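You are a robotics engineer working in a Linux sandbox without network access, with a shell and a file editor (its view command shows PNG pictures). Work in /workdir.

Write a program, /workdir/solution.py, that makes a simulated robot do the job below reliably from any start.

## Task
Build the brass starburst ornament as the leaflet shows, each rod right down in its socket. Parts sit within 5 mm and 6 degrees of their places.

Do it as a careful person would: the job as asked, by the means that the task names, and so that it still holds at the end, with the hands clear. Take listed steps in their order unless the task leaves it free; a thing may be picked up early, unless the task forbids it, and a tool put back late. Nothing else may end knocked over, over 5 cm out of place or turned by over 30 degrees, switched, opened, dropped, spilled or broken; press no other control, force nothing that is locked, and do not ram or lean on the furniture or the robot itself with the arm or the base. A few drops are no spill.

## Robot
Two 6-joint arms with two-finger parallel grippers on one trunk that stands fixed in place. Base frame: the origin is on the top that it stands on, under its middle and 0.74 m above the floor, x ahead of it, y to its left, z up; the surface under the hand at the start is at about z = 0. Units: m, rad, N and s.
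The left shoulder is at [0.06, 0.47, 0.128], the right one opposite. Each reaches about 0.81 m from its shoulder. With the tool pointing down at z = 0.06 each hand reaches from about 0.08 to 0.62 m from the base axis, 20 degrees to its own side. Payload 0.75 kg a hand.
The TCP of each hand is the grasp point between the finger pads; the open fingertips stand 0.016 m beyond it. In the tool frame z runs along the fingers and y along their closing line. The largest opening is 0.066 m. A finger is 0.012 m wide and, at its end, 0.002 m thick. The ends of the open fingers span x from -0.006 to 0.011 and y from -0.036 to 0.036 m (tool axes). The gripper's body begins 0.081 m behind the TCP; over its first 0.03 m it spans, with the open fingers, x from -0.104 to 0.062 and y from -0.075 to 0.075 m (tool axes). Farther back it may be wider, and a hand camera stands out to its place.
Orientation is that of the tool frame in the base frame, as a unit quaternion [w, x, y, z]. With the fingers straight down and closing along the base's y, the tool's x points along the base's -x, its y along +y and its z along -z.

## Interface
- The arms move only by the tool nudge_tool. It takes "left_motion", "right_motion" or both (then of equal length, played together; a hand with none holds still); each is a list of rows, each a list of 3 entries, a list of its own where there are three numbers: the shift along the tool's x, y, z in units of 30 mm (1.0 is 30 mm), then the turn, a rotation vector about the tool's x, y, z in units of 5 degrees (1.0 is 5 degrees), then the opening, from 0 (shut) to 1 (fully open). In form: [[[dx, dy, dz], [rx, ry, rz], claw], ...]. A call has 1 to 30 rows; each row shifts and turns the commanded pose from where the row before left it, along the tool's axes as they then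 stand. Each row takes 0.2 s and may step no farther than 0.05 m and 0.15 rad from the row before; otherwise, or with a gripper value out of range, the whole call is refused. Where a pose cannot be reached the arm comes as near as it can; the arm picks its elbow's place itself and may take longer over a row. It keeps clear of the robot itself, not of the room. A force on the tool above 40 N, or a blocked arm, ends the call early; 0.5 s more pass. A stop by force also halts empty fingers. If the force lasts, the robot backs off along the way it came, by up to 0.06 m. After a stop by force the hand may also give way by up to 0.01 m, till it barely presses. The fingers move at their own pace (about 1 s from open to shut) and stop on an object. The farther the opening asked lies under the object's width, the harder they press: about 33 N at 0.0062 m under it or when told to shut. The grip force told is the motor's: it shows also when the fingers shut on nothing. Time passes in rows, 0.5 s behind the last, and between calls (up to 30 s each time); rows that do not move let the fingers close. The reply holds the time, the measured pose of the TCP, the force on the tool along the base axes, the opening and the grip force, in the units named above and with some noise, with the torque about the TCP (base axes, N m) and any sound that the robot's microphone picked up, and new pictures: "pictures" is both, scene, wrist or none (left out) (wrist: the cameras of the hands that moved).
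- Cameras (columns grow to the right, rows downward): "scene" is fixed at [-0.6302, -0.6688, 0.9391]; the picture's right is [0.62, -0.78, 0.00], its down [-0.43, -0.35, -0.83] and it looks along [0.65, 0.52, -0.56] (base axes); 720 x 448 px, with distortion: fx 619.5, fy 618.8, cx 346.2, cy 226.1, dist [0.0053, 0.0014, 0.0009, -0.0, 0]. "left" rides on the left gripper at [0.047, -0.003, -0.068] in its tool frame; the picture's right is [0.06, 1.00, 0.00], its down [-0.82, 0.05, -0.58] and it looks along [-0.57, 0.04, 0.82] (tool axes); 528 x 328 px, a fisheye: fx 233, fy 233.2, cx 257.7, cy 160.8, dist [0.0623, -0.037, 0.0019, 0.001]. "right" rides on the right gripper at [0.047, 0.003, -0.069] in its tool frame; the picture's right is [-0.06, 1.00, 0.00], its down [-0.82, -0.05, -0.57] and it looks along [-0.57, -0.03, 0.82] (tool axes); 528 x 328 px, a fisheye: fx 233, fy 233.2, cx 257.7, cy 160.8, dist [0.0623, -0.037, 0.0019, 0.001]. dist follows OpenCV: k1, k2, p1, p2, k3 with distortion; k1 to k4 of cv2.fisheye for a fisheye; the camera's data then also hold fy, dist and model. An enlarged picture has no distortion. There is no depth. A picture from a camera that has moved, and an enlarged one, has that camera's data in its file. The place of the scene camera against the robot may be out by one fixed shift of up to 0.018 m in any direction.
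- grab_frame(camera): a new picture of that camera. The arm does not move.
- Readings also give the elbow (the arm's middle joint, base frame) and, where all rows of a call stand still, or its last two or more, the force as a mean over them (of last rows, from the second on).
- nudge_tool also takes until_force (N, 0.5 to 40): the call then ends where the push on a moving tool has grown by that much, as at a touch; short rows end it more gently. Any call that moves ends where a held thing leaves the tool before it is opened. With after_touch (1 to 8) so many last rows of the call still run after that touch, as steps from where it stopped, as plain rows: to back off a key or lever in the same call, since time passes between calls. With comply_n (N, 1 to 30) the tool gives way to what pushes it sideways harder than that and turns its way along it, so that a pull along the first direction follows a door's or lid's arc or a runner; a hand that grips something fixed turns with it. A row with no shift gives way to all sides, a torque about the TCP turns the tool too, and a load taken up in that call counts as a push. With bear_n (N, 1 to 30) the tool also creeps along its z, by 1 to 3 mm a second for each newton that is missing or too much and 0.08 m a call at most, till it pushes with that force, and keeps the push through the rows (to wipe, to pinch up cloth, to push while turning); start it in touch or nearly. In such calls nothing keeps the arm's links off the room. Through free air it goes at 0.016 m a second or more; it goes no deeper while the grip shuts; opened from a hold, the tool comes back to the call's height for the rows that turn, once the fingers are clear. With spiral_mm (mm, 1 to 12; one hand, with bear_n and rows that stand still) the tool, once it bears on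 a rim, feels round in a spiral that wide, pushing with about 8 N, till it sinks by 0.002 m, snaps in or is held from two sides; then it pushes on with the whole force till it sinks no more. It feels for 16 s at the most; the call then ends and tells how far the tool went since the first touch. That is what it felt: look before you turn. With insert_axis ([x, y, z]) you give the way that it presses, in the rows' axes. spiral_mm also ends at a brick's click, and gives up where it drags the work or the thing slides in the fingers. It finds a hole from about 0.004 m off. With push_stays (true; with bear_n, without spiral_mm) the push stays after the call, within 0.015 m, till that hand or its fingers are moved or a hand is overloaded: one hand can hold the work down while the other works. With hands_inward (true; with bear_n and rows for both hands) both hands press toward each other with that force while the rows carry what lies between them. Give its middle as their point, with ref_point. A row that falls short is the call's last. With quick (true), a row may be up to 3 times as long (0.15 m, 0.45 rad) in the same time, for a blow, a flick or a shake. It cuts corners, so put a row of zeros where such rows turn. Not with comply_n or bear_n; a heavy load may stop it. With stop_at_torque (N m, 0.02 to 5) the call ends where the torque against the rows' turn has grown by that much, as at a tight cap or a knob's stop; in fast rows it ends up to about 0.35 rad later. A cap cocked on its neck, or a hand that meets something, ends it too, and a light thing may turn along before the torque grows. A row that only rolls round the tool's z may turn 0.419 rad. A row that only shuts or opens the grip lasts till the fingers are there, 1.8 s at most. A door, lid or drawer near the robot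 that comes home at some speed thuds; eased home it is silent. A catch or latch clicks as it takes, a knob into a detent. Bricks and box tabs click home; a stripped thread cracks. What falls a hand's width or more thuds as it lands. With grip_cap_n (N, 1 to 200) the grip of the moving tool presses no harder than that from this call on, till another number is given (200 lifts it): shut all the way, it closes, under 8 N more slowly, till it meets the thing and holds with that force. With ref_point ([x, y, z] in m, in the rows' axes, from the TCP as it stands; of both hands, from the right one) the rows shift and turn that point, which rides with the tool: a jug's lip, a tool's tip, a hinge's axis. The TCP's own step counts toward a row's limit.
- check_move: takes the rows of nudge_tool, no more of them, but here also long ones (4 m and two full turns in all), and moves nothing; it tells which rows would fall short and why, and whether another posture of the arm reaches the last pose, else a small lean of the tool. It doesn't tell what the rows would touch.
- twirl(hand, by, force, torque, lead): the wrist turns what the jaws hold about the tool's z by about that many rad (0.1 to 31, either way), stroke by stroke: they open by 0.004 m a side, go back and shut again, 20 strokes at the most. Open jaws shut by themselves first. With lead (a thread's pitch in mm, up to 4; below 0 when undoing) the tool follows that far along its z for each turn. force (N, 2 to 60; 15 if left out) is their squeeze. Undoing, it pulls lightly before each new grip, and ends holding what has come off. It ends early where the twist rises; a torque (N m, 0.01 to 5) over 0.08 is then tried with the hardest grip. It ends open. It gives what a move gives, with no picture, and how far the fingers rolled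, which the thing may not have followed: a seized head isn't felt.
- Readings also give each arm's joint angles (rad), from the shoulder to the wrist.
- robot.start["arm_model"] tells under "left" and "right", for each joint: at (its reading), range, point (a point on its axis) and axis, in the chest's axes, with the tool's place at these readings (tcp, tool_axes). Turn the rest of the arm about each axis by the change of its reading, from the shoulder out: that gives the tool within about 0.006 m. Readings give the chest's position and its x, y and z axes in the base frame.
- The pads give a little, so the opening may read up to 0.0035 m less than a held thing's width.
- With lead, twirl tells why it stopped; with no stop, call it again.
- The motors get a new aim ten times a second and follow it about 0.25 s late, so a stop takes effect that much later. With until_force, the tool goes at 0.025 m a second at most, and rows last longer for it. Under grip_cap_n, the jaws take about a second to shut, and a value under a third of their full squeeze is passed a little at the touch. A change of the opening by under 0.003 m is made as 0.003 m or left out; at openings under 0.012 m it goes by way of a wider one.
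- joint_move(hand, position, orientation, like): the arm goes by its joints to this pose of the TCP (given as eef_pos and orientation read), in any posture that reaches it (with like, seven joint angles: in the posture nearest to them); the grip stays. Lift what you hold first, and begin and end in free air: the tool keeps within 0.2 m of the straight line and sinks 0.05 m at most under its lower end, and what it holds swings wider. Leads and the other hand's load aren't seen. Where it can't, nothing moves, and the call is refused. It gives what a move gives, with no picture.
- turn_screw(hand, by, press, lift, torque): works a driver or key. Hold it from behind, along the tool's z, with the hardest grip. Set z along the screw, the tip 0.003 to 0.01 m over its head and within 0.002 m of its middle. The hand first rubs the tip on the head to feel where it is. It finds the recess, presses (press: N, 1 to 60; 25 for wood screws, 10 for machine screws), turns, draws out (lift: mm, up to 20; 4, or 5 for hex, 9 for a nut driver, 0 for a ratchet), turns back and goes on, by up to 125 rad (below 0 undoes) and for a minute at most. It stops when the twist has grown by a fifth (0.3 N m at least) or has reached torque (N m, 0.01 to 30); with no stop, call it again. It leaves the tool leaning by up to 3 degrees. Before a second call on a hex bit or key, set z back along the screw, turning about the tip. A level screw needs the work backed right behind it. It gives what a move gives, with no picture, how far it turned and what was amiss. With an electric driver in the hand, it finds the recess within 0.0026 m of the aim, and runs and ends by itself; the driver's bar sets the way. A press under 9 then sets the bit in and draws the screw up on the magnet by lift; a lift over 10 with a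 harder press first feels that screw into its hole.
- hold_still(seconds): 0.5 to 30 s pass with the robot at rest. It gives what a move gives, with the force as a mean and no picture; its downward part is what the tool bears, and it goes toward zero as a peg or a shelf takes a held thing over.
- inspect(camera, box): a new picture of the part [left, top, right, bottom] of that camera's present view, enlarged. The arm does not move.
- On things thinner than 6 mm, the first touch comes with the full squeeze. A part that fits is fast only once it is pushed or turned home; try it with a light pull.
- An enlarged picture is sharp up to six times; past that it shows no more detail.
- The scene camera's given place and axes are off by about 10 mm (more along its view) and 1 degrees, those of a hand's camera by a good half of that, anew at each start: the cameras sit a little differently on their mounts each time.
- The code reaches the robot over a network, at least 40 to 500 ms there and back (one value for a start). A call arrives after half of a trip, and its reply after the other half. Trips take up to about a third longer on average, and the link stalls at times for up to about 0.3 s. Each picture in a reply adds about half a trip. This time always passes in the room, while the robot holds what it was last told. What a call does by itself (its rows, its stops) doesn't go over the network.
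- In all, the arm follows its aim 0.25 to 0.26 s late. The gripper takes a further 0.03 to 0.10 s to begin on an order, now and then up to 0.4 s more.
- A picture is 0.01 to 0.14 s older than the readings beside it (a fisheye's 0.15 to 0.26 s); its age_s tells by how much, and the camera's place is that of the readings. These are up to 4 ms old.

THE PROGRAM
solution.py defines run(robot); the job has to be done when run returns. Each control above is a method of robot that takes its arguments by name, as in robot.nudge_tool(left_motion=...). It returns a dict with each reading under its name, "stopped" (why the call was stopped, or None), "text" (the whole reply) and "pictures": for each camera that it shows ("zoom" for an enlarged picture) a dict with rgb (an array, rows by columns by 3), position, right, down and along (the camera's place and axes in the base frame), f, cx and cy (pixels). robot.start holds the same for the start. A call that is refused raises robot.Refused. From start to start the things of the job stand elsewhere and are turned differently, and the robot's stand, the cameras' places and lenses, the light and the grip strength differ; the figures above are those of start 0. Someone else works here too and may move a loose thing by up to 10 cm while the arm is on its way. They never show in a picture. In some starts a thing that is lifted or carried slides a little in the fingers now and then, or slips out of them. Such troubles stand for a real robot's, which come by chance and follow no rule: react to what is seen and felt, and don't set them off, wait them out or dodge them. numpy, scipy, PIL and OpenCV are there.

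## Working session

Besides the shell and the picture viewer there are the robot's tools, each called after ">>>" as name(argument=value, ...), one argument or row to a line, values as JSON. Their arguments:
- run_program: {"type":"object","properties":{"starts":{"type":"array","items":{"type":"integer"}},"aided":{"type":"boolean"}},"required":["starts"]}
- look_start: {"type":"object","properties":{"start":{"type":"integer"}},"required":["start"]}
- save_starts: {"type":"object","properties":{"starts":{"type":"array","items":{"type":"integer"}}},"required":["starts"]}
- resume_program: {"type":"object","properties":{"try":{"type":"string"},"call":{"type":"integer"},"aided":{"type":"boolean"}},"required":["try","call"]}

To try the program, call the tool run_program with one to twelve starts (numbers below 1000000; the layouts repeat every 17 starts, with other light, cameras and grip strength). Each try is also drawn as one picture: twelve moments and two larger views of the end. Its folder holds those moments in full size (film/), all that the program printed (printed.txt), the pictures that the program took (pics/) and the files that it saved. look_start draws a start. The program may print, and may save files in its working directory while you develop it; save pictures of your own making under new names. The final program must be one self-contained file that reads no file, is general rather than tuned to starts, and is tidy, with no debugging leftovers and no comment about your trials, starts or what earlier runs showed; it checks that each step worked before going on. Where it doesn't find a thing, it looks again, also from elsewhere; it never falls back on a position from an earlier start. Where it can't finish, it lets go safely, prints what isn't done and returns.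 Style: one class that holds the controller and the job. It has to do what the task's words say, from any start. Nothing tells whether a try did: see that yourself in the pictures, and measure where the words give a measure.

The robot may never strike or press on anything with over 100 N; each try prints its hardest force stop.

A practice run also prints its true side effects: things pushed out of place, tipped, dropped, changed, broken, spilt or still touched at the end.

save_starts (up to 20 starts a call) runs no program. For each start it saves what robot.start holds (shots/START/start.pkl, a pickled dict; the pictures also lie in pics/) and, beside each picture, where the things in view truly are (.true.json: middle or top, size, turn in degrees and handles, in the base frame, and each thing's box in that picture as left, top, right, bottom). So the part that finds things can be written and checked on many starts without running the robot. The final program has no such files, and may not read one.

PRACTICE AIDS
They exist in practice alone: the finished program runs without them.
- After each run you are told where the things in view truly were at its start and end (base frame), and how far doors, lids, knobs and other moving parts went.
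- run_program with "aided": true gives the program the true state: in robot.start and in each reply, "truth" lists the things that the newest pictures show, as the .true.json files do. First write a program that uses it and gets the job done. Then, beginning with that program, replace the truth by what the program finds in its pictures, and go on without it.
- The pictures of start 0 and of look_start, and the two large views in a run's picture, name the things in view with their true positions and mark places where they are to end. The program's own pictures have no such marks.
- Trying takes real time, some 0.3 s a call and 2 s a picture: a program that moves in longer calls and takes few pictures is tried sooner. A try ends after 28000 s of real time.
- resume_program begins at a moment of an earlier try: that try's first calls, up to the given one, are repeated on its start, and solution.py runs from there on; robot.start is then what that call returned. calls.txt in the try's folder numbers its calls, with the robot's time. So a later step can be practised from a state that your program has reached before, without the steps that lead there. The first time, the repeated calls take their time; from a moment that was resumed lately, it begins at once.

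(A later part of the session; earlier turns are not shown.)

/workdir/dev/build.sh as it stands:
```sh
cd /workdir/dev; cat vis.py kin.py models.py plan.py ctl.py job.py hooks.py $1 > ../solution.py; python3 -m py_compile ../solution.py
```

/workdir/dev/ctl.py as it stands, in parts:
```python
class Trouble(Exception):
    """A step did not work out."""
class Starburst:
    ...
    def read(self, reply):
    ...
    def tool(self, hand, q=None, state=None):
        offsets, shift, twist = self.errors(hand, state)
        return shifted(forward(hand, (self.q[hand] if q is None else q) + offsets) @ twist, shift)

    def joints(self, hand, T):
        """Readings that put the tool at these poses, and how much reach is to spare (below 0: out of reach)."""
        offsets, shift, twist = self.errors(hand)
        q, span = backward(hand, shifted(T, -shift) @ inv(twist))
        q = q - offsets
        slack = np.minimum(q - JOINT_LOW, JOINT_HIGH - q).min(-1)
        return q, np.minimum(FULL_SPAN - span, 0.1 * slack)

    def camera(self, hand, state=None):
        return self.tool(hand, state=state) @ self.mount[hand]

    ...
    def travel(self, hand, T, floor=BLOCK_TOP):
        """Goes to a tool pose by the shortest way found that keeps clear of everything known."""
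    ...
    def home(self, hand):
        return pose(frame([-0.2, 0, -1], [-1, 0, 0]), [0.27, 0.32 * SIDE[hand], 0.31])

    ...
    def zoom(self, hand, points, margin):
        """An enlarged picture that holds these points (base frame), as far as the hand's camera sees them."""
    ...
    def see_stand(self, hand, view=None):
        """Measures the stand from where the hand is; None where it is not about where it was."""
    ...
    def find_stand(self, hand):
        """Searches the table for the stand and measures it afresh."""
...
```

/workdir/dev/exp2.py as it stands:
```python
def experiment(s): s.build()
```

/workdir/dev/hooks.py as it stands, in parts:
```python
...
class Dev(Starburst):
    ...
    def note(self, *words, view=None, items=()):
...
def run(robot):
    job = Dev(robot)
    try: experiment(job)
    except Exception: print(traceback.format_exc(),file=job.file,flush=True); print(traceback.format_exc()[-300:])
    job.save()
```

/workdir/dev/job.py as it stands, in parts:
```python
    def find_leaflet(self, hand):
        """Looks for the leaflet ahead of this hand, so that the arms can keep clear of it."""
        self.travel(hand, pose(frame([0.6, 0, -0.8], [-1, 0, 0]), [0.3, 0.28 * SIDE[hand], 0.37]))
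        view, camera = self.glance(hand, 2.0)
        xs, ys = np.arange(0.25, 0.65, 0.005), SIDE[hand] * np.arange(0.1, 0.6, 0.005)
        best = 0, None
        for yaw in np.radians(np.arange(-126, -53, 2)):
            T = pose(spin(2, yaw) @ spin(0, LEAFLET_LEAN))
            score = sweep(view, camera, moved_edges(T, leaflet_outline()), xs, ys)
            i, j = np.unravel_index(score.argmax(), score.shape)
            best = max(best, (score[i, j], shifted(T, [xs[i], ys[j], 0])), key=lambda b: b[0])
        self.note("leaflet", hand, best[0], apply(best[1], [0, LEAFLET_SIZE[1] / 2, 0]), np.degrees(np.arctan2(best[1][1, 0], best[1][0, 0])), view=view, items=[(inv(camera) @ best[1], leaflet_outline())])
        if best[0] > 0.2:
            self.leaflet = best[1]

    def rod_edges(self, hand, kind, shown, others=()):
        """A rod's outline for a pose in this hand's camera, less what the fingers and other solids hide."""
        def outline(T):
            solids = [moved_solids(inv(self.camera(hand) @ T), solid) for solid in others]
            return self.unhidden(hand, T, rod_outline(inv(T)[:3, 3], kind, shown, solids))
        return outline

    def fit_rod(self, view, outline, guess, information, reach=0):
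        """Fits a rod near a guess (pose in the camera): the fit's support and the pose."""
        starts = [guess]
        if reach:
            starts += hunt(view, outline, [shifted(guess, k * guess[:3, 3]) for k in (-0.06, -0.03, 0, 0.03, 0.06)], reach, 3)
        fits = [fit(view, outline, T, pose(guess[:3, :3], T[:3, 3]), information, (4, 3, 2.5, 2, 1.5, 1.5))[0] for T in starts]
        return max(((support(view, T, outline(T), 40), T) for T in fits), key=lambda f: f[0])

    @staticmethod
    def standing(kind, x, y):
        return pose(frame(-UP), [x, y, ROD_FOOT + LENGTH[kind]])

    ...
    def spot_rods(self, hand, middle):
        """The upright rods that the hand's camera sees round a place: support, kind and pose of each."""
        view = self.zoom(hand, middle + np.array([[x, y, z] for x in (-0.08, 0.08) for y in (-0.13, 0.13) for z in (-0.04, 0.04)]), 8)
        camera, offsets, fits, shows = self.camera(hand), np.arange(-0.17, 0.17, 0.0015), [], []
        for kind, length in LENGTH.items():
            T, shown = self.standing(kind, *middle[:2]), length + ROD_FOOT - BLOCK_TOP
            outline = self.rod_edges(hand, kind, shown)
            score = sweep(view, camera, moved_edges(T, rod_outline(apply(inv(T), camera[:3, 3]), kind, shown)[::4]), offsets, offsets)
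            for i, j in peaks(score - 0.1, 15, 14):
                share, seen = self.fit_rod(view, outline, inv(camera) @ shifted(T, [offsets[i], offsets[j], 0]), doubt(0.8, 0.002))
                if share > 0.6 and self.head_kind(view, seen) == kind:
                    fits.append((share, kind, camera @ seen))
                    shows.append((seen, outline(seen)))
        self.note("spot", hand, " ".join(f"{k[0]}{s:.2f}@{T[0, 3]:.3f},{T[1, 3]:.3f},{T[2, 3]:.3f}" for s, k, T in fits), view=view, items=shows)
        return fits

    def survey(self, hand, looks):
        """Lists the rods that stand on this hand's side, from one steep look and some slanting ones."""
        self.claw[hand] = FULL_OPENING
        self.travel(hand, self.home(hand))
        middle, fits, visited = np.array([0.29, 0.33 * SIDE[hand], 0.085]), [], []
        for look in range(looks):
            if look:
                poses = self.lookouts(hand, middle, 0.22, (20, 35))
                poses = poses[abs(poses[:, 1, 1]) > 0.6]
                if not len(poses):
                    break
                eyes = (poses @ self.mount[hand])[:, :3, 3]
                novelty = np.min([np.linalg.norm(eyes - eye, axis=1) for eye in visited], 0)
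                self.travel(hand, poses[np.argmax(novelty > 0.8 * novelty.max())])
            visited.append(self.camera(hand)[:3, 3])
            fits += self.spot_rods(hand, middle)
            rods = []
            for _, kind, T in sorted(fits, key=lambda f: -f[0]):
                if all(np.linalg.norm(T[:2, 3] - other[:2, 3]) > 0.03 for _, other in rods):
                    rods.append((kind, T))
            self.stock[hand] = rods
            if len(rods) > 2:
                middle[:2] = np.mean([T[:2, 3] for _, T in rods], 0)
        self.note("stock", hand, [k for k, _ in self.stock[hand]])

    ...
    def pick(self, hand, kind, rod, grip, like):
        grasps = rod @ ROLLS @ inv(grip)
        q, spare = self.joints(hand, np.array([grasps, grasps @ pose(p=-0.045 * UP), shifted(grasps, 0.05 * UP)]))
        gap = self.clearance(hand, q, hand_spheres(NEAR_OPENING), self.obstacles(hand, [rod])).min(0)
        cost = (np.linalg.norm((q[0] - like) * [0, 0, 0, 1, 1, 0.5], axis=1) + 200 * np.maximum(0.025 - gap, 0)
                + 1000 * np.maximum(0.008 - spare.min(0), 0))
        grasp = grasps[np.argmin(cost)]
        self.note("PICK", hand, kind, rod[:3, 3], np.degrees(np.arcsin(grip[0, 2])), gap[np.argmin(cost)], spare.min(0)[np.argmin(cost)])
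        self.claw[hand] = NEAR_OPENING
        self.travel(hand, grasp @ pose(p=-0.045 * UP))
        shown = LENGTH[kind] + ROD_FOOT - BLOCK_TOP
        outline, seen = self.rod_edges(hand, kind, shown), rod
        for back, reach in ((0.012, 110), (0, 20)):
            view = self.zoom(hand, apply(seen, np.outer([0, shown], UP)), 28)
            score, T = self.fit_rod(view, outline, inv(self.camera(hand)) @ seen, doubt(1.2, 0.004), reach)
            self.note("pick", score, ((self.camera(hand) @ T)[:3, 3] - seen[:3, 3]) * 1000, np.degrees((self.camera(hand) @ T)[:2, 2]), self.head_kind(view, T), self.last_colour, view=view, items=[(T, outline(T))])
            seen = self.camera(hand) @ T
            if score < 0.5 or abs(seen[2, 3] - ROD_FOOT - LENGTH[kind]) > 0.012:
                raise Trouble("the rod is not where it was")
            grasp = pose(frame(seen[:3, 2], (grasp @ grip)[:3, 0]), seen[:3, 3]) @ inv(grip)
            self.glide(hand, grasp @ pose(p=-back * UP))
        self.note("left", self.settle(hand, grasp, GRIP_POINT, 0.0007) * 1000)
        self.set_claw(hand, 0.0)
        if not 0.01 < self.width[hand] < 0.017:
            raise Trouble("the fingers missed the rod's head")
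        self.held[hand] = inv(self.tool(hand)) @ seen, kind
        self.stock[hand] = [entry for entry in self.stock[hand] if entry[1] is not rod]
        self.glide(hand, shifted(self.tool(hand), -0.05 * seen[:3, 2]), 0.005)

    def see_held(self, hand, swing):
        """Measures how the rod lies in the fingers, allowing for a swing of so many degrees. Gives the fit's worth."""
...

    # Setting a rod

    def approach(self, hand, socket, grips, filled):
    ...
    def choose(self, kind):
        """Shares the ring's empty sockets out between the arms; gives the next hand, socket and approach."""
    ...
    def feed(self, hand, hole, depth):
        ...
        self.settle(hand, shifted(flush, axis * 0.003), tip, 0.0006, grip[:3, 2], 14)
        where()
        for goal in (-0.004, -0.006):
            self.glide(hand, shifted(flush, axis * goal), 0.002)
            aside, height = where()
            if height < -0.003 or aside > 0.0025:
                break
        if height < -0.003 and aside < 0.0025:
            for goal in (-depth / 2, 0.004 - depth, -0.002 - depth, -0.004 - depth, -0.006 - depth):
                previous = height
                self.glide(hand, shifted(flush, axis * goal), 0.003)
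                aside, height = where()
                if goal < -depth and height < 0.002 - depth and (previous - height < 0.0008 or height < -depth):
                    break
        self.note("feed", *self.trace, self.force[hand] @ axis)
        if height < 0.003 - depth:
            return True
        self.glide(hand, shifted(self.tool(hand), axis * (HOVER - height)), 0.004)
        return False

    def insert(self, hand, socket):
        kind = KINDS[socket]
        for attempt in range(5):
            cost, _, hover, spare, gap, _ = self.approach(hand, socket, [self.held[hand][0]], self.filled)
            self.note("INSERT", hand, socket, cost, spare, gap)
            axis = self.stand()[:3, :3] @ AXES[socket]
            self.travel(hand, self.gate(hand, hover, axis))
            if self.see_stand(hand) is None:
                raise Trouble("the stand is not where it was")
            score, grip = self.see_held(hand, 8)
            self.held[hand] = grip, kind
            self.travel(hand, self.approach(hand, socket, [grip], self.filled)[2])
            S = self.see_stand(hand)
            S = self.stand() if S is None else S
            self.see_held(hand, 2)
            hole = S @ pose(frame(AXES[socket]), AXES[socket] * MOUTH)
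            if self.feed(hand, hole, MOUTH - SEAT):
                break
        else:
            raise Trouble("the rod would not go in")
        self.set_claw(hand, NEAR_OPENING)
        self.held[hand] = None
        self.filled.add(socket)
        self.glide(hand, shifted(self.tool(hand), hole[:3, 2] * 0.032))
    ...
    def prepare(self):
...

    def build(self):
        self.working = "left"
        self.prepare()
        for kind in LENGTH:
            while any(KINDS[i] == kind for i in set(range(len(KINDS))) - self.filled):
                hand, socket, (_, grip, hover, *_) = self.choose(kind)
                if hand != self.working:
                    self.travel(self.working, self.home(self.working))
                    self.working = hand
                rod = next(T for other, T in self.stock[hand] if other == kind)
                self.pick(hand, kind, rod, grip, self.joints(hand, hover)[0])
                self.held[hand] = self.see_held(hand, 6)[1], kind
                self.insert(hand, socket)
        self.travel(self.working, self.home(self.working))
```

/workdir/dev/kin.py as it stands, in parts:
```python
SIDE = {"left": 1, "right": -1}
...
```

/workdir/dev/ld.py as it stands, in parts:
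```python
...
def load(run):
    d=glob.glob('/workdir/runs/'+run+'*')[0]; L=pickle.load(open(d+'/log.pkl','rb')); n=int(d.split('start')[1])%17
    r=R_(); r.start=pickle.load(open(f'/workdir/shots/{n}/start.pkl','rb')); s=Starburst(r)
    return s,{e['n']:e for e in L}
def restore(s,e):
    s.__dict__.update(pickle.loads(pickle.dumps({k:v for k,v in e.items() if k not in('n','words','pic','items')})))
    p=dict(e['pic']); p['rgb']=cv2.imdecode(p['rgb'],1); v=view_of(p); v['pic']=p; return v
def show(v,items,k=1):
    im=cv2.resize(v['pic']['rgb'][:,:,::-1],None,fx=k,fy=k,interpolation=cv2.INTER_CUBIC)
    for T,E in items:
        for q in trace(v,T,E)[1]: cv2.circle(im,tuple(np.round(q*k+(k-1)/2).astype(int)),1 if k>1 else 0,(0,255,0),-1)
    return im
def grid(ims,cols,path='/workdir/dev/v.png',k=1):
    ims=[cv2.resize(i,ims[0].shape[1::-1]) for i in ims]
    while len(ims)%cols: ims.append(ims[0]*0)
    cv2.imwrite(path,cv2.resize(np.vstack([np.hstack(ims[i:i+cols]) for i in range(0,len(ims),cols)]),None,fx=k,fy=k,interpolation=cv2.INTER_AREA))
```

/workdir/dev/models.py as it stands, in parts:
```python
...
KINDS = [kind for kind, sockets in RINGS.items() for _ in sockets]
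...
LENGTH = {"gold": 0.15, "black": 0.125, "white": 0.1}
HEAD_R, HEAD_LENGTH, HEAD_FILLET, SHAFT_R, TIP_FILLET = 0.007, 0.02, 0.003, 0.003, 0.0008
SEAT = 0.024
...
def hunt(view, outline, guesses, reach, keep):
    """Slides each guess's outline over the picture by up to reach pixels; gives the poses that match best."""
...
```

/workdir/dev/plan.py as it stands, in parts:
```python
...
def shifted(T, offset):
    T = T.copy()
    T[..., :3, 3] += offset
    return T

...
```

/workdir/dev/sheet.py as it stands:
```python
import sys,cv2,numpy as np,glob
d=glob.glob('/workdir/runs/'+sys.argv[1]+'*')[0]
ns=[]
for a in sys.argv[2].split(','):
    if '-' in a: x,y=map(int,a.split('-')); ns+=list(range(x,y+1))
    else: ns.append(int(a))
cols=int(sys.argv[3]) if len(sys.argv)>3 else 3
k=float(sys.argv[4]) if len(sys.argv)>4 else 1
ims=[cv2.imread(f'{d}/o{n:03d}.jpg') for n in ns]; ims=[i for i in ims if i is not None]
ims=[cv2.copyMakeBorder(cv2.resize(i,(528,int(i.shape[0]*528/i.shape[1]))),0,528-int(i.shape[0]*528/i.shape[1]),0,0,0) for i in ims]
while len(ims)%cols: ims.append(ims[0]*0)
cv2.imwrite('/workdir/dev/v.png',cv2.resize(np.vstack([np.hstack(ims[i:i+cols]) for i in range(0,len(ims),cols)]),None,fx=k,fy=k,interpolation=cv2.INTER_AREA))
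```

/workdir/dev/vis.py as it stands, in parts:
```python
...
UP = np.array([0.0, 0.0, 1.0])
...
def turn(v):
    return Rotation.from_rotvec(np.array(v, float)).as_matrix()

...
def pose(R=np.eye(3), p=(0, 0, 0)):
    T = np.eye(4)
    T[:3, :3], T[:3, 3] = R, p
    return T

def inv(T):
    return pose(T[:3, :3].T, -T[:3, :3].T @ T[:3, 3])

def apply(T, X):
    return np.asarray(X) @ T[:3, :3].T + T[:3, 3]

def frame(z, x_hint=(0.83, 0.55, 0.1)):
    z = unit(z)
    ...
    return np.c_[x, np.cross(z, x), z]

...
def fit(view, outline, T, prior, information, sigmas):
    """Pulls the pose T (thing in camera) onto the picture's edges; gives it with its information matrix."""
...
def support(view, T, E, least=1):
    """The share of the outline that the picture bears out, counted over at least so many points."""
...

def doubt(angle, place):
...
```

View /workdir/dev/v.png

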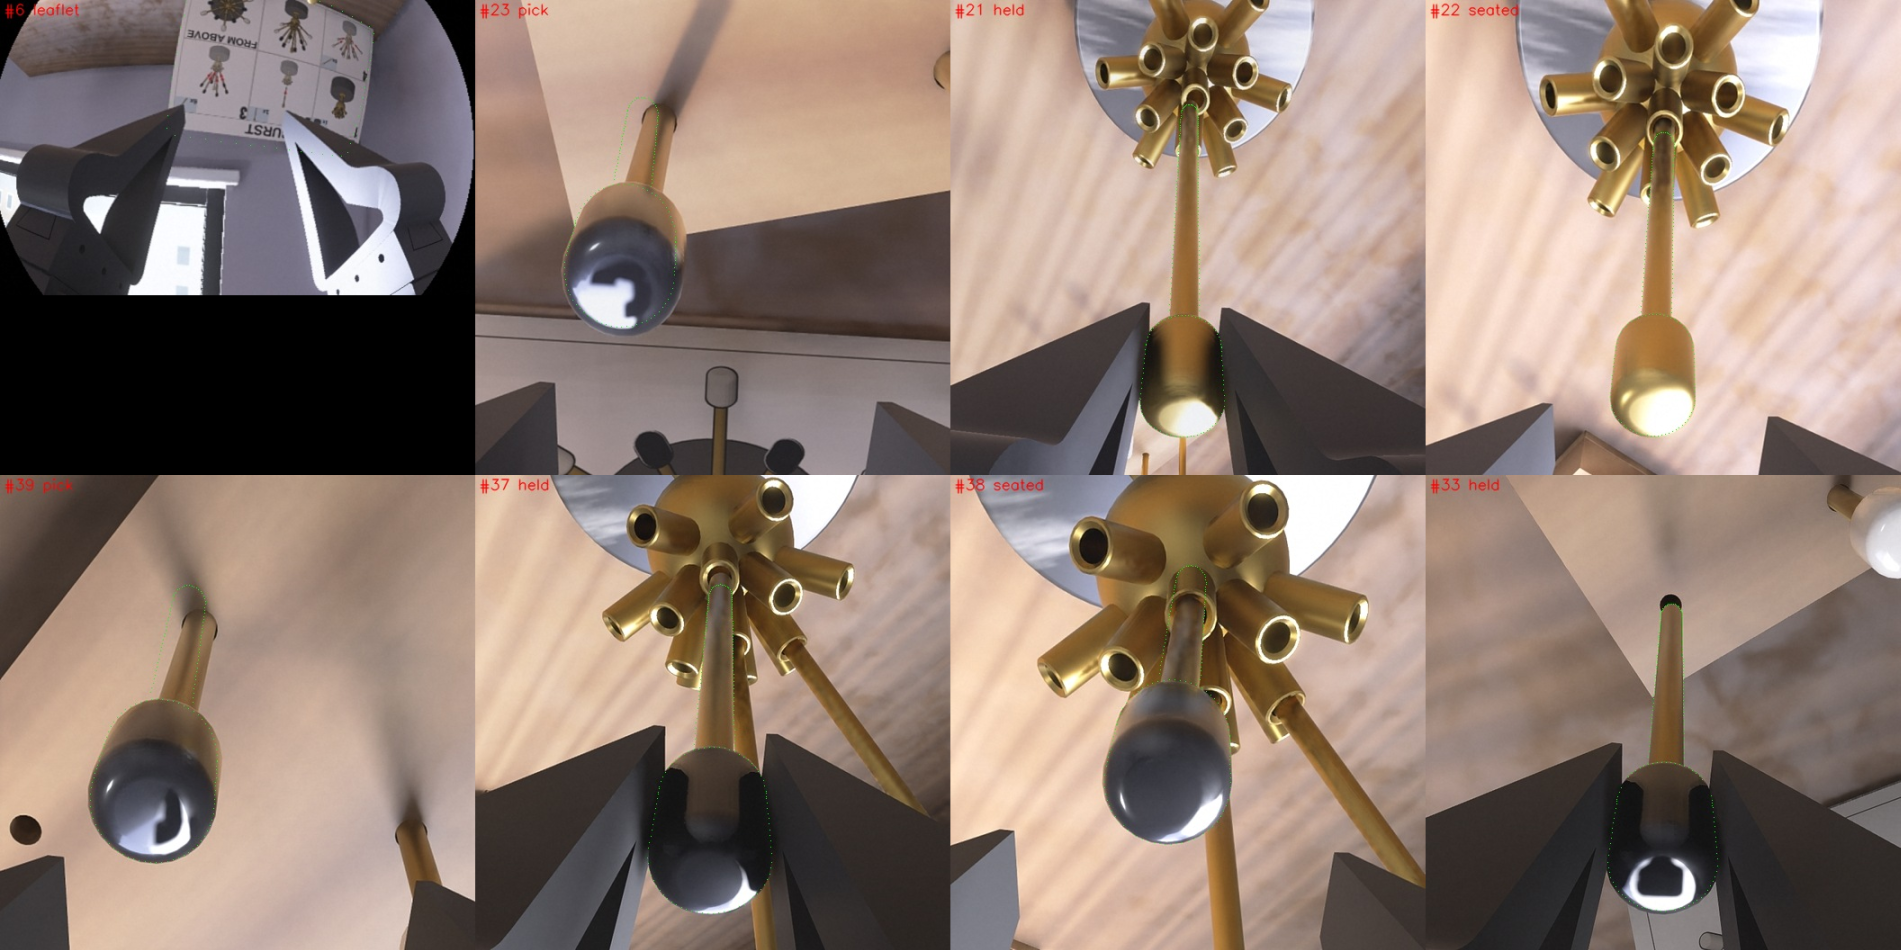

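```bash
cd /workdir/dev; python3 - <<'E'
s=open('job.py').read()
a=s.index('    def fit_rod'); b=s.index('    @staticmethod\n    def standing')
s=s[:a]+'''    def fit_rod(self, view, outline, guess, information, reach=0):
        """Fits a rod near a guess (pose in the camera): the fit's support and the pose."""
        starts = [guess]
        if reach:
            leans = np.radians([-2.8, -1.4, 0, 1.4, 2.8])
            starts += hunt(view, outline, [shifted(guess, k * guess[:3, 3]) @ pose(turn([a, b, 0]))
                                           for k in (-0.05, 0, 0.05) for a in leans for b in leans], reach, 6)
        fits = [fit(view, outline, T, T, information, (4, 3, 2.5, 2, 1.5, 1.5))[0] for T in starts]
        return max(((support(view, T, outline(T), 40), T) for T in fits), key=lambda f: f[0])

'''+s[b:]
open('job.py','w').write(s)
E
cat > t.py <<'E'
exec(open('ld.py').read())
ims=[]
for run,n,kind in (('010_start9',23,'black'),('010_start4',39,'black'),('010_start4',31,'black'),('010_start4',23,'black'),('010_start4',15,'gold'),('009',51,'white')):
    s,L=load(run); v=restore(s,L[n]); t0=time.time(); h='left'
    was=s.camera(h)@L[n]['items'][0]; rod=min((T for k,T in s.stock[h]),key=lambda T:np.linalg.norm(T[:2,3]-was[:2,3]))
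    o=s.rod_edges(h,kind,LENGTH[kind]-.032)
    sc,T=s.fit_rod(v,o,inv(s.camera(h))@rod,doubt(1.2,.004),110); W=s.camera(h)@T
    print(round(sc,2),(W-rod)[:3,3]*1000,np.degrees(W[:2,2]),np.degrees(rod[:2,2]),time.time()-t0)
    ims.append(show(v,[(T,o(T))]))
grid(ims,3)
E
python3 t.py
```

```text
0.67 [ -9.34 -10.07  -1.96] [0.05 0.18] [-0.85 -0.67] 0.31728196144104004
0.65 [-8.25 -5.2   2.36] [ 0.25 -0.69] [-1.09 -0.31] 0.29901599884033203
0.71 [-6.44 -4.86  1.67] [ 0.45 -0.76] [ 0.5  -0.33] 0.3060469627380371
0.88 [-8.68 -2.71  4.1 ] [ 0.81 -1.  ] [-0.89 -0.09] 0.3076436519622803
0.84 [-4.9  -4.05  2.27] [ 0.82 -0.57] [0.38 0.  ] 0.32079124450683594
0.9 [-3.97 -5.7   7.52] [-1.17  1.22] [-0.36 -0.44] 0.30150556564331055
```

```bash
cd /workdir/dev; python3 - <<'E'
s=open('models.py').read()
s=s.replace("TIP_FILLET = 0.007, 0.02,","TIP_FILLET = 0.0071, 0.02,")
open('models.py','w').write(s)
s=open('job.py').read()
s=s.replace("frame([0.6, 0, -0.8], [-1, 0, 0]), [0.3, 0.28 * SIDE[hand], 0.37]","frame([0.3, 0, -0.95], [-1, 0, 0]), [0.29, 0.3 * SIDE[hand], 0.34]")
s=s.replace("fits.append((share, kind, camera @ seen))","fits.append((share, kind, self.standing(kind, *apply(camera @ seen, UP * 0.01)[:2])))")
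s=s.replace('''    # Setting a rod
''','''    def confirm_held(self, hand):
        """Checks that the rod has not slid since it was measured, and takes in its sideways lean."""
        (grip, kind), mount = self.held[hand], self.mount[hand]
        view = self.zoom(hand, apply(self.tool(hand) @ grip, np.outer([0, LENGTH[kind]], UP)), 22)
        whole = self.rod_edges(hand, kind, LENGTH[kind])

        def outline(T):
            E = whole(T)
            return E[E[:, 2] < LENGTH[kind] - 0.004]

        T = inv(mount) @ grip
        lean = np.r_[T[:3, :3] @ frame(UP, grip[0, :3])[:, 0], 0, 0, 0]
        information = np.linalg.inv(np.linalg.inv(doubt(0.03, 0.0001)) + np.outer(lean, lean) * 0.02 ** 2)
        T, _ = fit(view, outline, T, T, information, (4, 3, 2, 1.5, 1.5))
        E = outline(T)
        score = support(view, T, E[E[:, 2] <= HEAD_LENGTH]), support(view, T, E[E[:, 2] > HEAD_LENGTH])
        self.note("confirm", np.array(score), (apply(mount @ T, UP * LENGTH[kind]) - apply(grip, UP * LENGTH[kind])) * 1000, view=view, items=[(T, E)])
        self.held[hand] = mount @ T, kind
        return min(score) > 0.35

    # Setting a rod
''')
s=s.replace('''            self.see_held(hand, 2)
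''','''            if not self.confirm_held(hand):
                continue
''')
s=s.replace('''                    if goal < -depth and height < 0.002 - depth and (previous - height < 0.0008 or height < -depth):''','XX')
s=s.replace('''                previous = height
''','').replace('''                if goal < -depth and height < 0.002 - depth and (previous - height < 0.0008 or height < -depth):''','''                if goal < -depth and height < 0.0012 - depth or aside > 0.004:''').replace("0.004 - depth, -0.002 - depth, -0.004 - depth, -0.006 - depth","0.004 - depth, -0.002 - depth, -0.0035 - depth, -0.005 - depth")
s=s.replace('''            if self.see_stand(hand) is None:
                raise Trouble("the stand is not where it was")
            score, grip = self.see_held(hand, 8)
''','''            if self.see_stand(hand) is None:
                self.stand_known = False
                raise Trouble("the stand is not where it was")
            score, grip = self.see_held(hand, 8)
            if score < 0.6:
                score, grip = max((score, grip), self.see_held(hand, 30), key=lambda f: f[0])
''')
s=s.replace('''                raise Trouble("the rod is not where it was")''','''                self.stale.add(hand)
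                raise Trouble("the rod is not where it was")''')
s=s.replace('''            self.stock[hand] = rods
''','''            self.stock[hand] = rods
            self.stale.discard(hand)
''')
a=s.index('    def build(self)')
s=s[:a]+'''    def step(self, kind):
        hand = self.working
        if self.held[hand] and self.width[hand] < 0.004:
            self.held[hand] = None
            self.note("LOST")
            raise SystemError("lost rod")
        if not self.stand_known:
            self.travel(hand, self.home(hand))
            idle = "left" if hand == "right" else "right"
            self.find_stand(idle)
            self.travel(idle, self.home(idle))
        elif hand in self.stale:
            self.survey(hand, 2)
        elif self.held[hand]:
            empty = [i for i in range(len(KINDS)) if KINDS[i] == kind and i not in self.filled]
            self.insert(hand, self.target if self.target in empty else empty[0])
        else:
            hand, self.target, (_, grip, hover, *_) = self.choose(kind)
            if hand != self.working:
                self.travel(self.working, self.home(self.working))
                self.working = hand
            rod = next(T for other, T in self.stock[hand] if other == kind)
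            self.pick(hand, kind, rod, grip, self.joints(hand, hover)[0])
            self.held[hand] = self.see_held(hand, 6)[1], kind

    def build(self):
        self.working, self.stale, troubles = "left", set(), 0
        self.prepare()
        for kind in LENGTH:
            while any(KINDS[i] == kind for i in set(range(len(KINDS))) - self.filled):
                try:
                    self.step(kind)
                except Trouble as trouble:
                    self.note("TROUBLE", trouble)
                    troubles += 1
                    if troubles > 4:
                        raise
        self.travel(self.working, self.home(self.working))
'''
open('job.py','w').write(s)
s=open('hooks.py').read()
s=s.replace("print(traceback.format_exc()[-300:])","print(traceback.format_exc()[-100:])")
open('hooks.py','w').write(s)
E
sh build.sh exp2.py
```

```text
(no output)
```

>>> run_program(
  starts=[4,6,9,11],
)

```text
start 4: the program ran to its end; ended at 658 s after 390 calls; force stops 0; side effects: sb white is still touched; picture: runs/011_start4/film.png
truly, at the start (base frame, m): starburst stand middle [0.28, 0.086, 0.076], turned 131.0 degrees; long gold-tipped rod middle [0.334, 0.368, 0.083], turned -81.0 degrees; black-tipped rod middle [0.266, 0.414, 0.071], turned -81.0 degrees; black-tipped rod middle [0.283, 0.303, 0.071], turned -81.0 degrees; black-tipped rod middle [0.351, 0.257, 0.071], turned -81.0 degrees; black-tipped rod middle [0.286, -0.304, 0.071], turned -103.0 degrees; black-tipped rod middle [0.357, -0.263, 0.071], turned -103.0 degrees; black-tipped rod middle [0.332, -0.372, 0.071], turned -103.0 degrees; short white-tipped rod middle [0.275, 0.359, 0.058], turned -81.0 degrees; short white-tipped rod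 middle [0.325, 0.423, 0.058], turned -81.0 degrees; short white-tipped rod middle [0.343, 0.313, 0.058], turned -81.0 degrees; short white-tipped rod middle [0.298, -0.25, 0.058], turned -103.0 degrees; short white-tipped rod middle [0.261, -0.413, 0.058], turned -103.0 degrees; short white-tipped rod middle [0.344, -0.317, 0.058], turned -103.0 degrees; oak rod block middle [0.309, 0.336, 0.02], turned -81.0 degrees; oak rod block middle [0.309, -0.338, 0.02], turned -103.0 degrees
truly, at the end (base frame, m): starburst stand middle [0.28, 0.086, 0.076], turned 131.0 degrees; long gold-tipped rod middle [0.282, 0.084, 0.204], turned -129.0 degrees; black-tipped rod middle [0.32, 0.093, 0.182], turned -96.0 degrees; black-tipped rod middle [0.294, 0.124, 0.182], turned -102.0 degrees; black-tipped rod middle [0.254, 0.116, 0.182], turned -123.0 degrees; black-tipped rod middle [0.307, 0.055, 0.182], turned -103.0 degrees; black-tipped rod middle [0.241, 0.078, 0.182], turned -73.0 degrees; black-tipped rod middle [0.268, 0.048, 0.182], turned -60.0 degrees; short white-tipped rod middle [0.275, 0.359, 0.058], turned -81.0 degrees; short white-tipped rod middle [0.325, 0.423, 0.058], turned -81.0 degrees; short white-tipped rod middle [0.343, 0.313, 0.058], turned -81.0 degrees; short white-tipped rod middle [0.298, -0.25, 0.058], turned -103.0 degrees; short white-tipped rod middle [0.261, -0.413, 0.058], turned -103.0 degrees; short white-tipped rod middle [0.385, -0.004, 0.146], turned -92.0 degrees; oak rod block middle [0.309, 0.336, 0.02], turned -81.0 degrees; starburst leaflet middle [0.556, 0.396, 0.133], turned -87.0 degrees
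5, in travel
    raise Trouble("a pose is out of reach")
<run_path>.Trouble: a pose is out of reach

real 470 cpu 57

start 6: the program ran to its end; ended at 804 s after 542 calls; force stops 0; side effects: none; picture: runs/011_start6/film.png
truly, at the start (base frame, m): starburst stand middle [0.274, 0.08, 0.076], turned -159.0 degrees; long gold-tipped rod middle [0.323, 0.373, 0.083], turned -85.0 degrees; black-tipped rod middle [0.259, 0.425, 0.071], turned -85.0 degrees; black-tipped rod middle [0.267, 0.313, 0.071], turned -85.0 degrees; black-tipped rod middle [0.332, 0.262, 0.071], turned -85.0 degrees; black-tipped rod middle [0.252, -0.308, 0.071], turned -81.0 degrees; black-tipped rod middle [0.303, -0.243, 0.071], turned -81.0 degrees; black-tipped rod middle [0.321, -0.354, 0.071], turned -81.0 degrees; short white-tipped rod middle [0.263, 0.369, 0.058], turned -85.0 degrees; short white-tipped rod middle [0.318, 0.429, 0.058], turned -85.0 degrees; short white-tipped rod middle [0.327, 0.318, 0.058], turned -85.0 degrees; short white-tipped rod middle [0.243, -0.253, 0.058], turned -81.0 degrees; short white-tipped rod middle [0.271, -0.419, 0.058], turned -81.0 degrees; short white-tipped rod middle [0.312, -0.299, 0.058], turned -81.0 degrees; oak rod block middle [0.295, 0.343, 0.02], turned -85.0 degrees; starburst leaflet middle [0.527, 0.397, 0.133], turned -88.0 degrees
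truly, at the end (base frame, m): starburst stand middle [0.274, 0.081, 0.076], turned -159.0 degrees; long gold-tipped rod middle [0.276, 0.079, 0.204], turned -110.0 degrees; black-tipped rod middle [0.311, 0.095, 0.182], turned -128.0 degrees; black-tipped rod middle [0.243, 0.107, 0.182], turned -123.0 degrees; black-tipped rod middle [0.28, 0.12, 0.182], turned -120.0 degrees; black-tipped rod middle [0.305, 0.056, 0.182], turned -80.0 degrees; black-tipped rod middle [0.266, 0.041, 0.182], turned -58.0 degrees; black-tipped rod middle [0.236, 0.066, 0.182], turned -49.0 degrees; short white-tipped rod middle [0.312, 0.126, 0.149], turned -77.0 degrees; short white-tipped rod middle [0.253, 0.136, 0.149], turned -133.0 degrees; short white-tipped rod middle [0.333, 0.07, 0.15], turned -46.0 degrees; short white-tipped rod middle [0.236, 0.034, 0.149], turned -26.0 degrees; short white-tipped rod middle [0.215, 0.091, 0.149], turned 3.0 degrees; short white-tipped rod middle [0.295, 0.025, 0.149], turned -116.0 degrees; oak rod block middle [0.295, 0.343, 0.02], turned -85.0 degrees; oak rod block middle [0.287, -0.331, 0.02], turned -81.0 degrees
real 574 cpu 62

start 9: the program ran to its end; ended at 814 s after 493 calls; force stops 0; side effects: none; picture: runs/011_start9/film.png
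truly, at the start (base frame, m): starburst stand middle [0.199, 0.012, 0.076], turned 110.0 degrees; long gold-tipped rod middle [0.349, 0.365, 0.083], turned -88.0 degrees; black-tipped rod middle [0.286, 0.418, 0.071], turned -88.0 degrees; black-tipped rod middle [0.291, 0.306, 0.071], turned -88.0 degrees; black-tipped rod middle [0.353, 0.253, 0.071], turned -88.0 degrees; black-tipped rod middle [0.258, -0.297, 0.071], turned -103.0 degrees; black-tipped rod middle [0.329, -0.256, 0.071], turned -103.0 degrees; black-tipped rod middle [0.304, -0.365, 0.071], turned -103.0 degrees; short white-tipped rod middle [0.289, 0.362, 0.058], turned -88.0 degrees; short white-tipped rod middle [0.346, 0.421, 0.058], turned -88.0 degrees; short white-tipped rod middle [0.351, 0.309, 0.058], turned -88.0 degrees; short white-tipped rod middle [0.27, -0.243, 0.058], turned -103.0 degrees; short white-tipped rod middle [0.234, -0.407, 0.058], turned -103.0 degrees; short white-tipped rod middle [0.317, -0.31, 0.058], turned -103.0 degrees; oak rod block middle [0.32, 0.336, 0.02], turned -88.0 degrees; oak rod block middle [0.281, -0.331, 0.02], turned -103.0 degrees
truly, at the end (base frame, m): starburst stand middle [0.2, 0.012, 0.076], turned 109.0 degrees; long gold-tipped rod middle [0.2, 0.009, 0.204], turned -129.0 degrees; black-tipped rod middle [0.16, 0.02, 0.182], turned -148.0 degrees; black-tipped rod middle [0.186, 0.05, 0.182], turned -136.0 degrees; black-tipped rod middle [0.226, 0.042, 0.182], turned -130.0 degrees; black-tipped rod middle [0.239, 0.004, 0.182], turned -101.0 degrees; black-tipped rod middle [0.212, -0.026, 0.182], turned -66.0 degrees; black-tipped rod middle [0.174, -0.019, 0.182], turned -75.0 degrees; short white-tipped rod middle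 [0.155, 0.051, 0.149], turned -135.0 degrees; short white-tipped rod middle [0.256, 0.031, 0.149], turned -112.0 degrees; short white-tipped rod middle [0.211, 0.07, 0.149], turned -131.0 degrees; short white-tipped rod middle [0.142, -0.007, 0.15], turned -85.0 degrees; short white-tipped rod middle [0.244, -0.027, 0.149], turned -100.0 degrees; short white-tipped rod middle [0.188, -0.046, 0.149], turned -97.0 degrees; oak rod block middle [0.281, -0.331, 0.02], turned -103.0 degrees; oak rod block middle [0.319, 0.336, 0.02], turned -87.0 degrees
real 597 cpu 58

start 11: the program ran to its end; ended at 449 s after 230 calls; force stops 0; side effects: none; picture: runs/011_start11/film.png
truly, at the start (base frame, m): starburst stand middle [0.131, 0.044, 0.076], turned 4.0 degrees; long gold-tipped rod middle [0.241, 0.355, 0.083], turned -98.0 degrees; black-tipped rod middle [0.19, 0.419, 0.071], turned -98.0 degrees; black-tipped rod middle [0.174, 0.308, 0.071], turned -98.0 degrees; black-tipped rod middle [0.225, 0.244, 0.071], turned -98.0 degrees; black-tipped rod middle [0.168, -0.3, 0.071], turned -66.0 degrees; black-tipped rod middle [0.2, -0.224, 0.071], turned -66.0 degrees; black-tipped rod middle [0.246, -0.326, 0.071], turned -66.0 degrees; short white-tipped rod middle [0.182, 0.363, 0.058], turned -98.0 degrees; short white-tipped rod middle [0.249, 0.41, 0.058], turned -98.0 degrees; short white-tipped rod middle [0.233, 0.299, 0.058], turned -98.0 degrees; short white-tipped rod middle [0.145, -0.249, 0.058], turned -66.0 degrees; short white-tipped rod middle [0.215, -0.402, 0.058], turned -66.0 degrees; short white-tipped rod middle [0.223, -0.275, 0.058], turned -66.0 degrees; starburst leaflet middle [0.434, 0.367, 0.133],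 turned -88.0 degrees; oak rod block middle [0.208, 0.331, 0.02], turned -98.0 degrees
truly, at the end (base frame, m): starburst stand middle [0.131, 0.044, 0.076], turned 4.0 degrees; long gold-tipped rod middle [0.131, 0.042, 0.204], turned -145.0 degrees; black-tipped rod middle [0.19, 0.419, 0.071], turned -98.0 degrees; black-tipped rod middle [0.149, 0.08, 0.182], turned -132.0 degrees; black-tipped rod middle [0.109, 0.078, 0.182], turned -140.0 degrees; black-tipped rod middle [0.154, 0.011, 0.182], turned -64.0 degrees; black-tipped rod middle [0.114, 0.008, 0.182], turned -33.0 degrees; black-tipped rod middle [0.091, 0.041, 0.182], turned 1.0 degrees; short white-tipped rod middle [0.182, 0.363, 0.058], turned -98.0 degrees; short white-tipped rod middle [0.249, 0.41, 0.058], turned -98.0 degrees; short white-tipped rod middle [0.233, 0.299, 0.058], turned -98.0 degrees; short white-tipped rod middle [0.145, -0.249, 0.058], turned -66.0 degrees; short white-tipped rod middle [0.215, -0.402, 0.058], turned -66.0 degrees; short white-tipped rod middle [0.223, -0.275, 0.058], turned -66.0 degrees; starburst leaflet middle [0.434, 0.367, 0.133], turned -88.0 degrees; oak rod block middle [0.208, 0.331, 0.02], turned -98.0 degrees
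choose
    raise Trouble(f"no {kind} rod is in sight")
<run_path>.Trouble: no black rod is in sight

real 267 cpu 33
```

```bash
cd /workdir; cat > dev/sm.py <<'E'
import sys,glob,re,numpy as np
np.set_printoptions(precision=2,suppress=True,linewidth=220)
for d in sorted(sum([glob.glob('/workdir/runs/'+a+'*') for a in sys.argv[1:]],[])):
    L=open(d+'/notes.txt').read().split('\n'); print('==',d.split('/')[-1])
    def col(key,k=0): return [float(re.findall(r'-?\d+\.?\d*',l.split(key)[1])[k]) for l in L if re.match(r'\d+ (#\d+)?'+key,l)]
    o=''
    for key,ks in((' pick',[0]),(' held',[0]),(' confirm',[0,1]),(' seated',[0]),(' stand',[0])):
        for k in ks:
            c=col(key,k)
            if c: o+=f'{key} n{len(c)} min{min(c):.2f} med{np.median(c):.2f};'
    print(o)
    F=[eval('['+l.split('feed')[1].rsplit(']',1)[0].replace('] [','],[')+']]') for l in L if ' feed ' in l]
    print(' feed end',[f[-1][2] for f in F],'force',[round(float(l.split()[-1])) for l in L if ' feed ' in l])
    print(' seated z',col(' seated',3))
    for l in L:
        if re.search('TROUBLE|STOPPED|SOUND|LOST|Error|leaflet|stock',l): print(' ',l[:170])
E
python3 dev/sm.py 011; grep -B8 -m1 TROUBLE runs/011_start4/notes.txt | cut -c1-220; grep spot runs/011_start11/notes.txt
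```

```text
== 011_start11
 pick n12 min0.71 med0.81; held n12 min0.61 med0.73; confirm n6 min0.47 med0.68; confirm n6 min0.66 med0.74; seated n6 min0.53 med0.70; stand n20 min0.69 med0.76;
 feed end [-20.9, -20.7, -20.8, -22.1, -19.9, -20.4] force [8, 10, 6, 2, 9, 9]
 seated z [-2.24, 0.39, -1.61, -1.13, -3.01, -2.33]
  70 #6 leaflet left 0.27 [0.43 0.36 0.13] -88.0
  88  stock left ['white', 'white', 'black', 'white', 'gold', 'black']
  150  stock right ['black', 'black', 'white', 'black', 'white', 'white']
  448  TROUBLE no black rod is in sight
  448  TROUBLE no black rod is in sight
  448  TROUBLE no black rod is in sight
  448  TROUBLE no black rod is in sight
  448  TROUBLE no black rod is in sight
== 011_start4
 pick n16 min0.63 med0.82; held n33 min0.50 med0.70; confirm n18 min0.50 med0.77; confirm n18 min0.22 med0.32; seated n7 min0.56 med0.76; stand n48 min0.32 med0.73;
 feed end [-21.1, -20.9, -20.8, -20.9, -20.7, -21.2, -2.0, -20.4] force [4, 6, 10, 8, 5, 6, 1, 8]
 seated z [-2.07, -2.16, -2.21, -2.65, -2.38, -2.39, -0.25]
  64 #6 leaflet left 0.29 [0.51 0.41 0.13] -88.0
  82  stock left ['black', 'white', 'black', 'white', 'white', 'gold', 'black']
  163  stock right ['black', 'white', 'white', 'black', 'white', 'black']
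  582  TROUBLE a pose is out of reach
  608  TROUBLE a pose is out of reach
  649  TROUBLE the rod would not go in
  652  TROUBLE a pose is out of reach
  657  TROUBLE a pose is out of reach
== 011_start6
 pick n27 min0.36 med0.83; held n30 min0.52 med0.74; confirm n16 min0.26 med0.64; confirm n16 min0.46 med0.80; seated n13 min0.46 med0.78; stand n40 min0.24 med0.76;
 feed end [-15.1, -20.9, -21.5, -20.9, -21.0, -16.7, -19.7, -20.5, -20.1, -19.9, -19.9, -19.7, -21.2, -21.0, -20.6] force [10, 2, 5, 8, 3, 10, 5, 7, 10, 4, 13, 8, 5, 15, 7]
 seated z [-3.14, -2.02, -3.01, -1.54, 0.27, -4.31, -3.53, -4.57, -4.56, -4.39, -2.46, -3.68, -3.39]
  71 #6 leaflet left 0.29 [0.53 0.4  0.13] -86.0
  89  stock left ['white', 'white', 'white', 'black', 'gold', 'black', 'black']
  155  stock right ['black', 'white', 'black', 'black', 'white', 'white']
  289  TROUBLE the rod is not where it was
  299  stock left ['white', 'white', 'white', 'black', 'black']
== 011_start9
 pick n27 min0.51 med0.83; held n27 min0.60 med0.79; confirm n14 min0.35 med0.72; confirm n14 min0.51 med0.75; seated n13 min0.47 med0.77; stand n36 min0.68 med0.76;
 feed end [-20.8, -20.2, -20.6, -20.5, -20.8, -19.7, -20.2, -19.9, -21.1, -19.6, -19.5, -19.8, -20.3] force [4, 11, 10, 11, 4, 10, 11, 9, 16, 8, 5, 14, 13]
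 seated z [-2.63, 0.02, -2.72, 0.55, -2.3, -3.61, -2.46, -4.04, -3.97, -3.8, -4.17, -4.62, -4.5]
  53 #6 leaflet left 0.25 [0.42 0.6  0.13] -54.0
  70  stock left ['white', 'black', 'black', 'black', 'white', 'gold', 'white']
  135  stock right ['black', 'black', 'black', 'white', 'white', 'white']
  189  TROUBLE the rod is not where it was
  205  stock left ['black', 'white', 'black', 'black', 'white', 'white']
575 #83 held 0.61 [0.77 0.29 0.78 1.   0.33] [ 3.65 -0.    4.07] [36.09  0.09] tipmove [ 0.   -0.02  0.03] 0.0134
578 #84 stand right 0.34 [10.65 -1.64 12.74] [-1.47 -0.75  4.71]
578 #85 confirm [0.76 0.31] [ 0.    0.41 -0.  ]
578  INSERT right 12 4.42 0.0216 0.0212
578  gate 0.41 0.0179 0.0301 [226.79  80.31] 0.0853
582 #86 stand right 0.76 [ 0.05 -0.85  0.9 ] [ 0.05  0.09 -0.24]
582 #87 held 0.5 [0.82 0.38 0.28 0.84 0.42] [ 3.67 -0.01  4.03] [36.06  0.17] tipmove [-0.02 -0.28 -0.01] 0.0134
582 #88 held 0.58 [0.81 0.5  0.94 0.58 0.58] [3.93 0.06 3.85] [26.49 -0.06] tipmove [-12.59  -0.58   7.61] 0.0134
582  TROUBLE a pose is out of reach
76 #7 spot left b0.74@0.172,0.305,0.133 b0.74@0.223,0.241,0.133 w0.95@0.180,0.360,0.108 w0.98@0.231,0.296,0.108 w0.90@0.247,0.407,0.108
88 #8 spot left g0.87@0.241,0.353,0.158 b0.93@0.225,0.243,0.133 b0.76@0.173,0.306,0.133 w0.91@0.182,0.362,0.108 w0.91@0.234,0.298,0.108 w0.83@0.251,0.409,0.108
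141 #13 spot right b0.91@0.252,-0.328,0.133 b0.72@0.173,-0.302,0.133 b0.83@0.204,-0.226,0.133 w0.92@0.151,-0.252,0.108 w0.94@0.228,-0.277,0.108 w0.83@0.222,-0.404,0.108
150 #14 spot right b0.96@0.175,-0.303,0.133 b0.94@0.205,-0.227,0.133 b0.98@0.253,-0.329,0.133 w0.88@0.228,-0.278,0.108 w0.89@0.223,-0.404,0.108 w0.91@0.150,-0.253,0.108
```

```bash
cd /workdir; grep -B3 -m1 TROUBLE runs/011_start6/notes.txt | cut -c1-200;  grep -B3 -m1 TROUBLE runs/011_start9/notes.txt | cut -c1-200; grep ' feed' runs/011_start6/notes.txt | sed -n '1p;6p;11p;14p'; grep ' feed' runs/011_start4/notes.txt | sed -n '7p'; python3 dev/sheet.py 011_start4 83,84,85,87 4 0.9; cp dev/v.png dev/m0.png; python3 dev/sheet.py 011_start11 7,8 2 0.9; cp dev/v.png dev/m1.png;  python3 dev/sheet.py 011_start9 6,24 2 0.9; python3 -c "
import cv2,numpy as np
a=cv2.imread('dev/m0.png');b=np.hstack([cv2.imread('dev/m1.png'),cv2.imread('dev/v.png')])
cv2.imwrite('dev/v.png',np.vstack([a,cv2.resize(b,a.shape[1::-1])]))"
```

```text
283 #38 seated 0.8 [ 3.19  0.51 -2.02]
283  PICK left black [0.34 0.27 0.13] 0.0 0.0272 0.0723
289 #39 pick 0.36 [-10.01  -9.69   2.17] [1.28 0.68] black [-0.21 -0.59]
289  TROUBLE the rod is not where it was
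180 #22 seated 0.85 [ 1.41 -0.42 -2.63]
180  PICK left black [0.36 0.26 0.13] 0.0 0.0251 0.0722
189 #23 pick 0.51 [ -5.96 -10.65 -12.18] [-0.2   0.55] black [-0.2  -0.74]
189  TROUBLE the rod is not where it was
210  feed [-0.6, 0.1, 6.2] [-0.4, 0.4, 3.7] [-0.3, -0.5, -5.0] [0.6, 0.3, -10.9] [0.1, -0.1, -14.4] [0.3, -0.2, -14.7] [-1.0, -2.7, -14.8] [-0.8, -1.1, -15.1] 9.89
427  feed [-1.1, 0.1, 5.9] [0.3, -0.4, 3.2] [0.0, -0.5, -4.8] [-1.0, -2.6, -13.9] [-0.1, -2.9, -16.1] [2.5, -2.8, -16.4] [4.5, -2.9, -16.7] 10.02
630  feed [-0.4, -0.3, 6.6] [0.0, 0.5, 2.7] [-1.2, -0.9, -3.2] [-1.3, -0.4, -8.9] [-1.7, -0.7, -17.6] [1.4, 0.6, -19.4] [3.9, 1.8, -19.9] 13.07
756  feed [-0.3, -0.2, 6.0] [0.2, 0.4, 3.1] [-0.4, 0.6, -4.2] [-0.5, 0.2, -11.0] [-0.5, 0.2, -17.4] [-1.0, -2.5, -21.0] 15.14
508  feed [-1.3, -0.2, 3.0] [-0.1, 0.3, 3.4] [0.5, 0.4, 0.3] [0.9, 0.6, -2.0] 0.84
```

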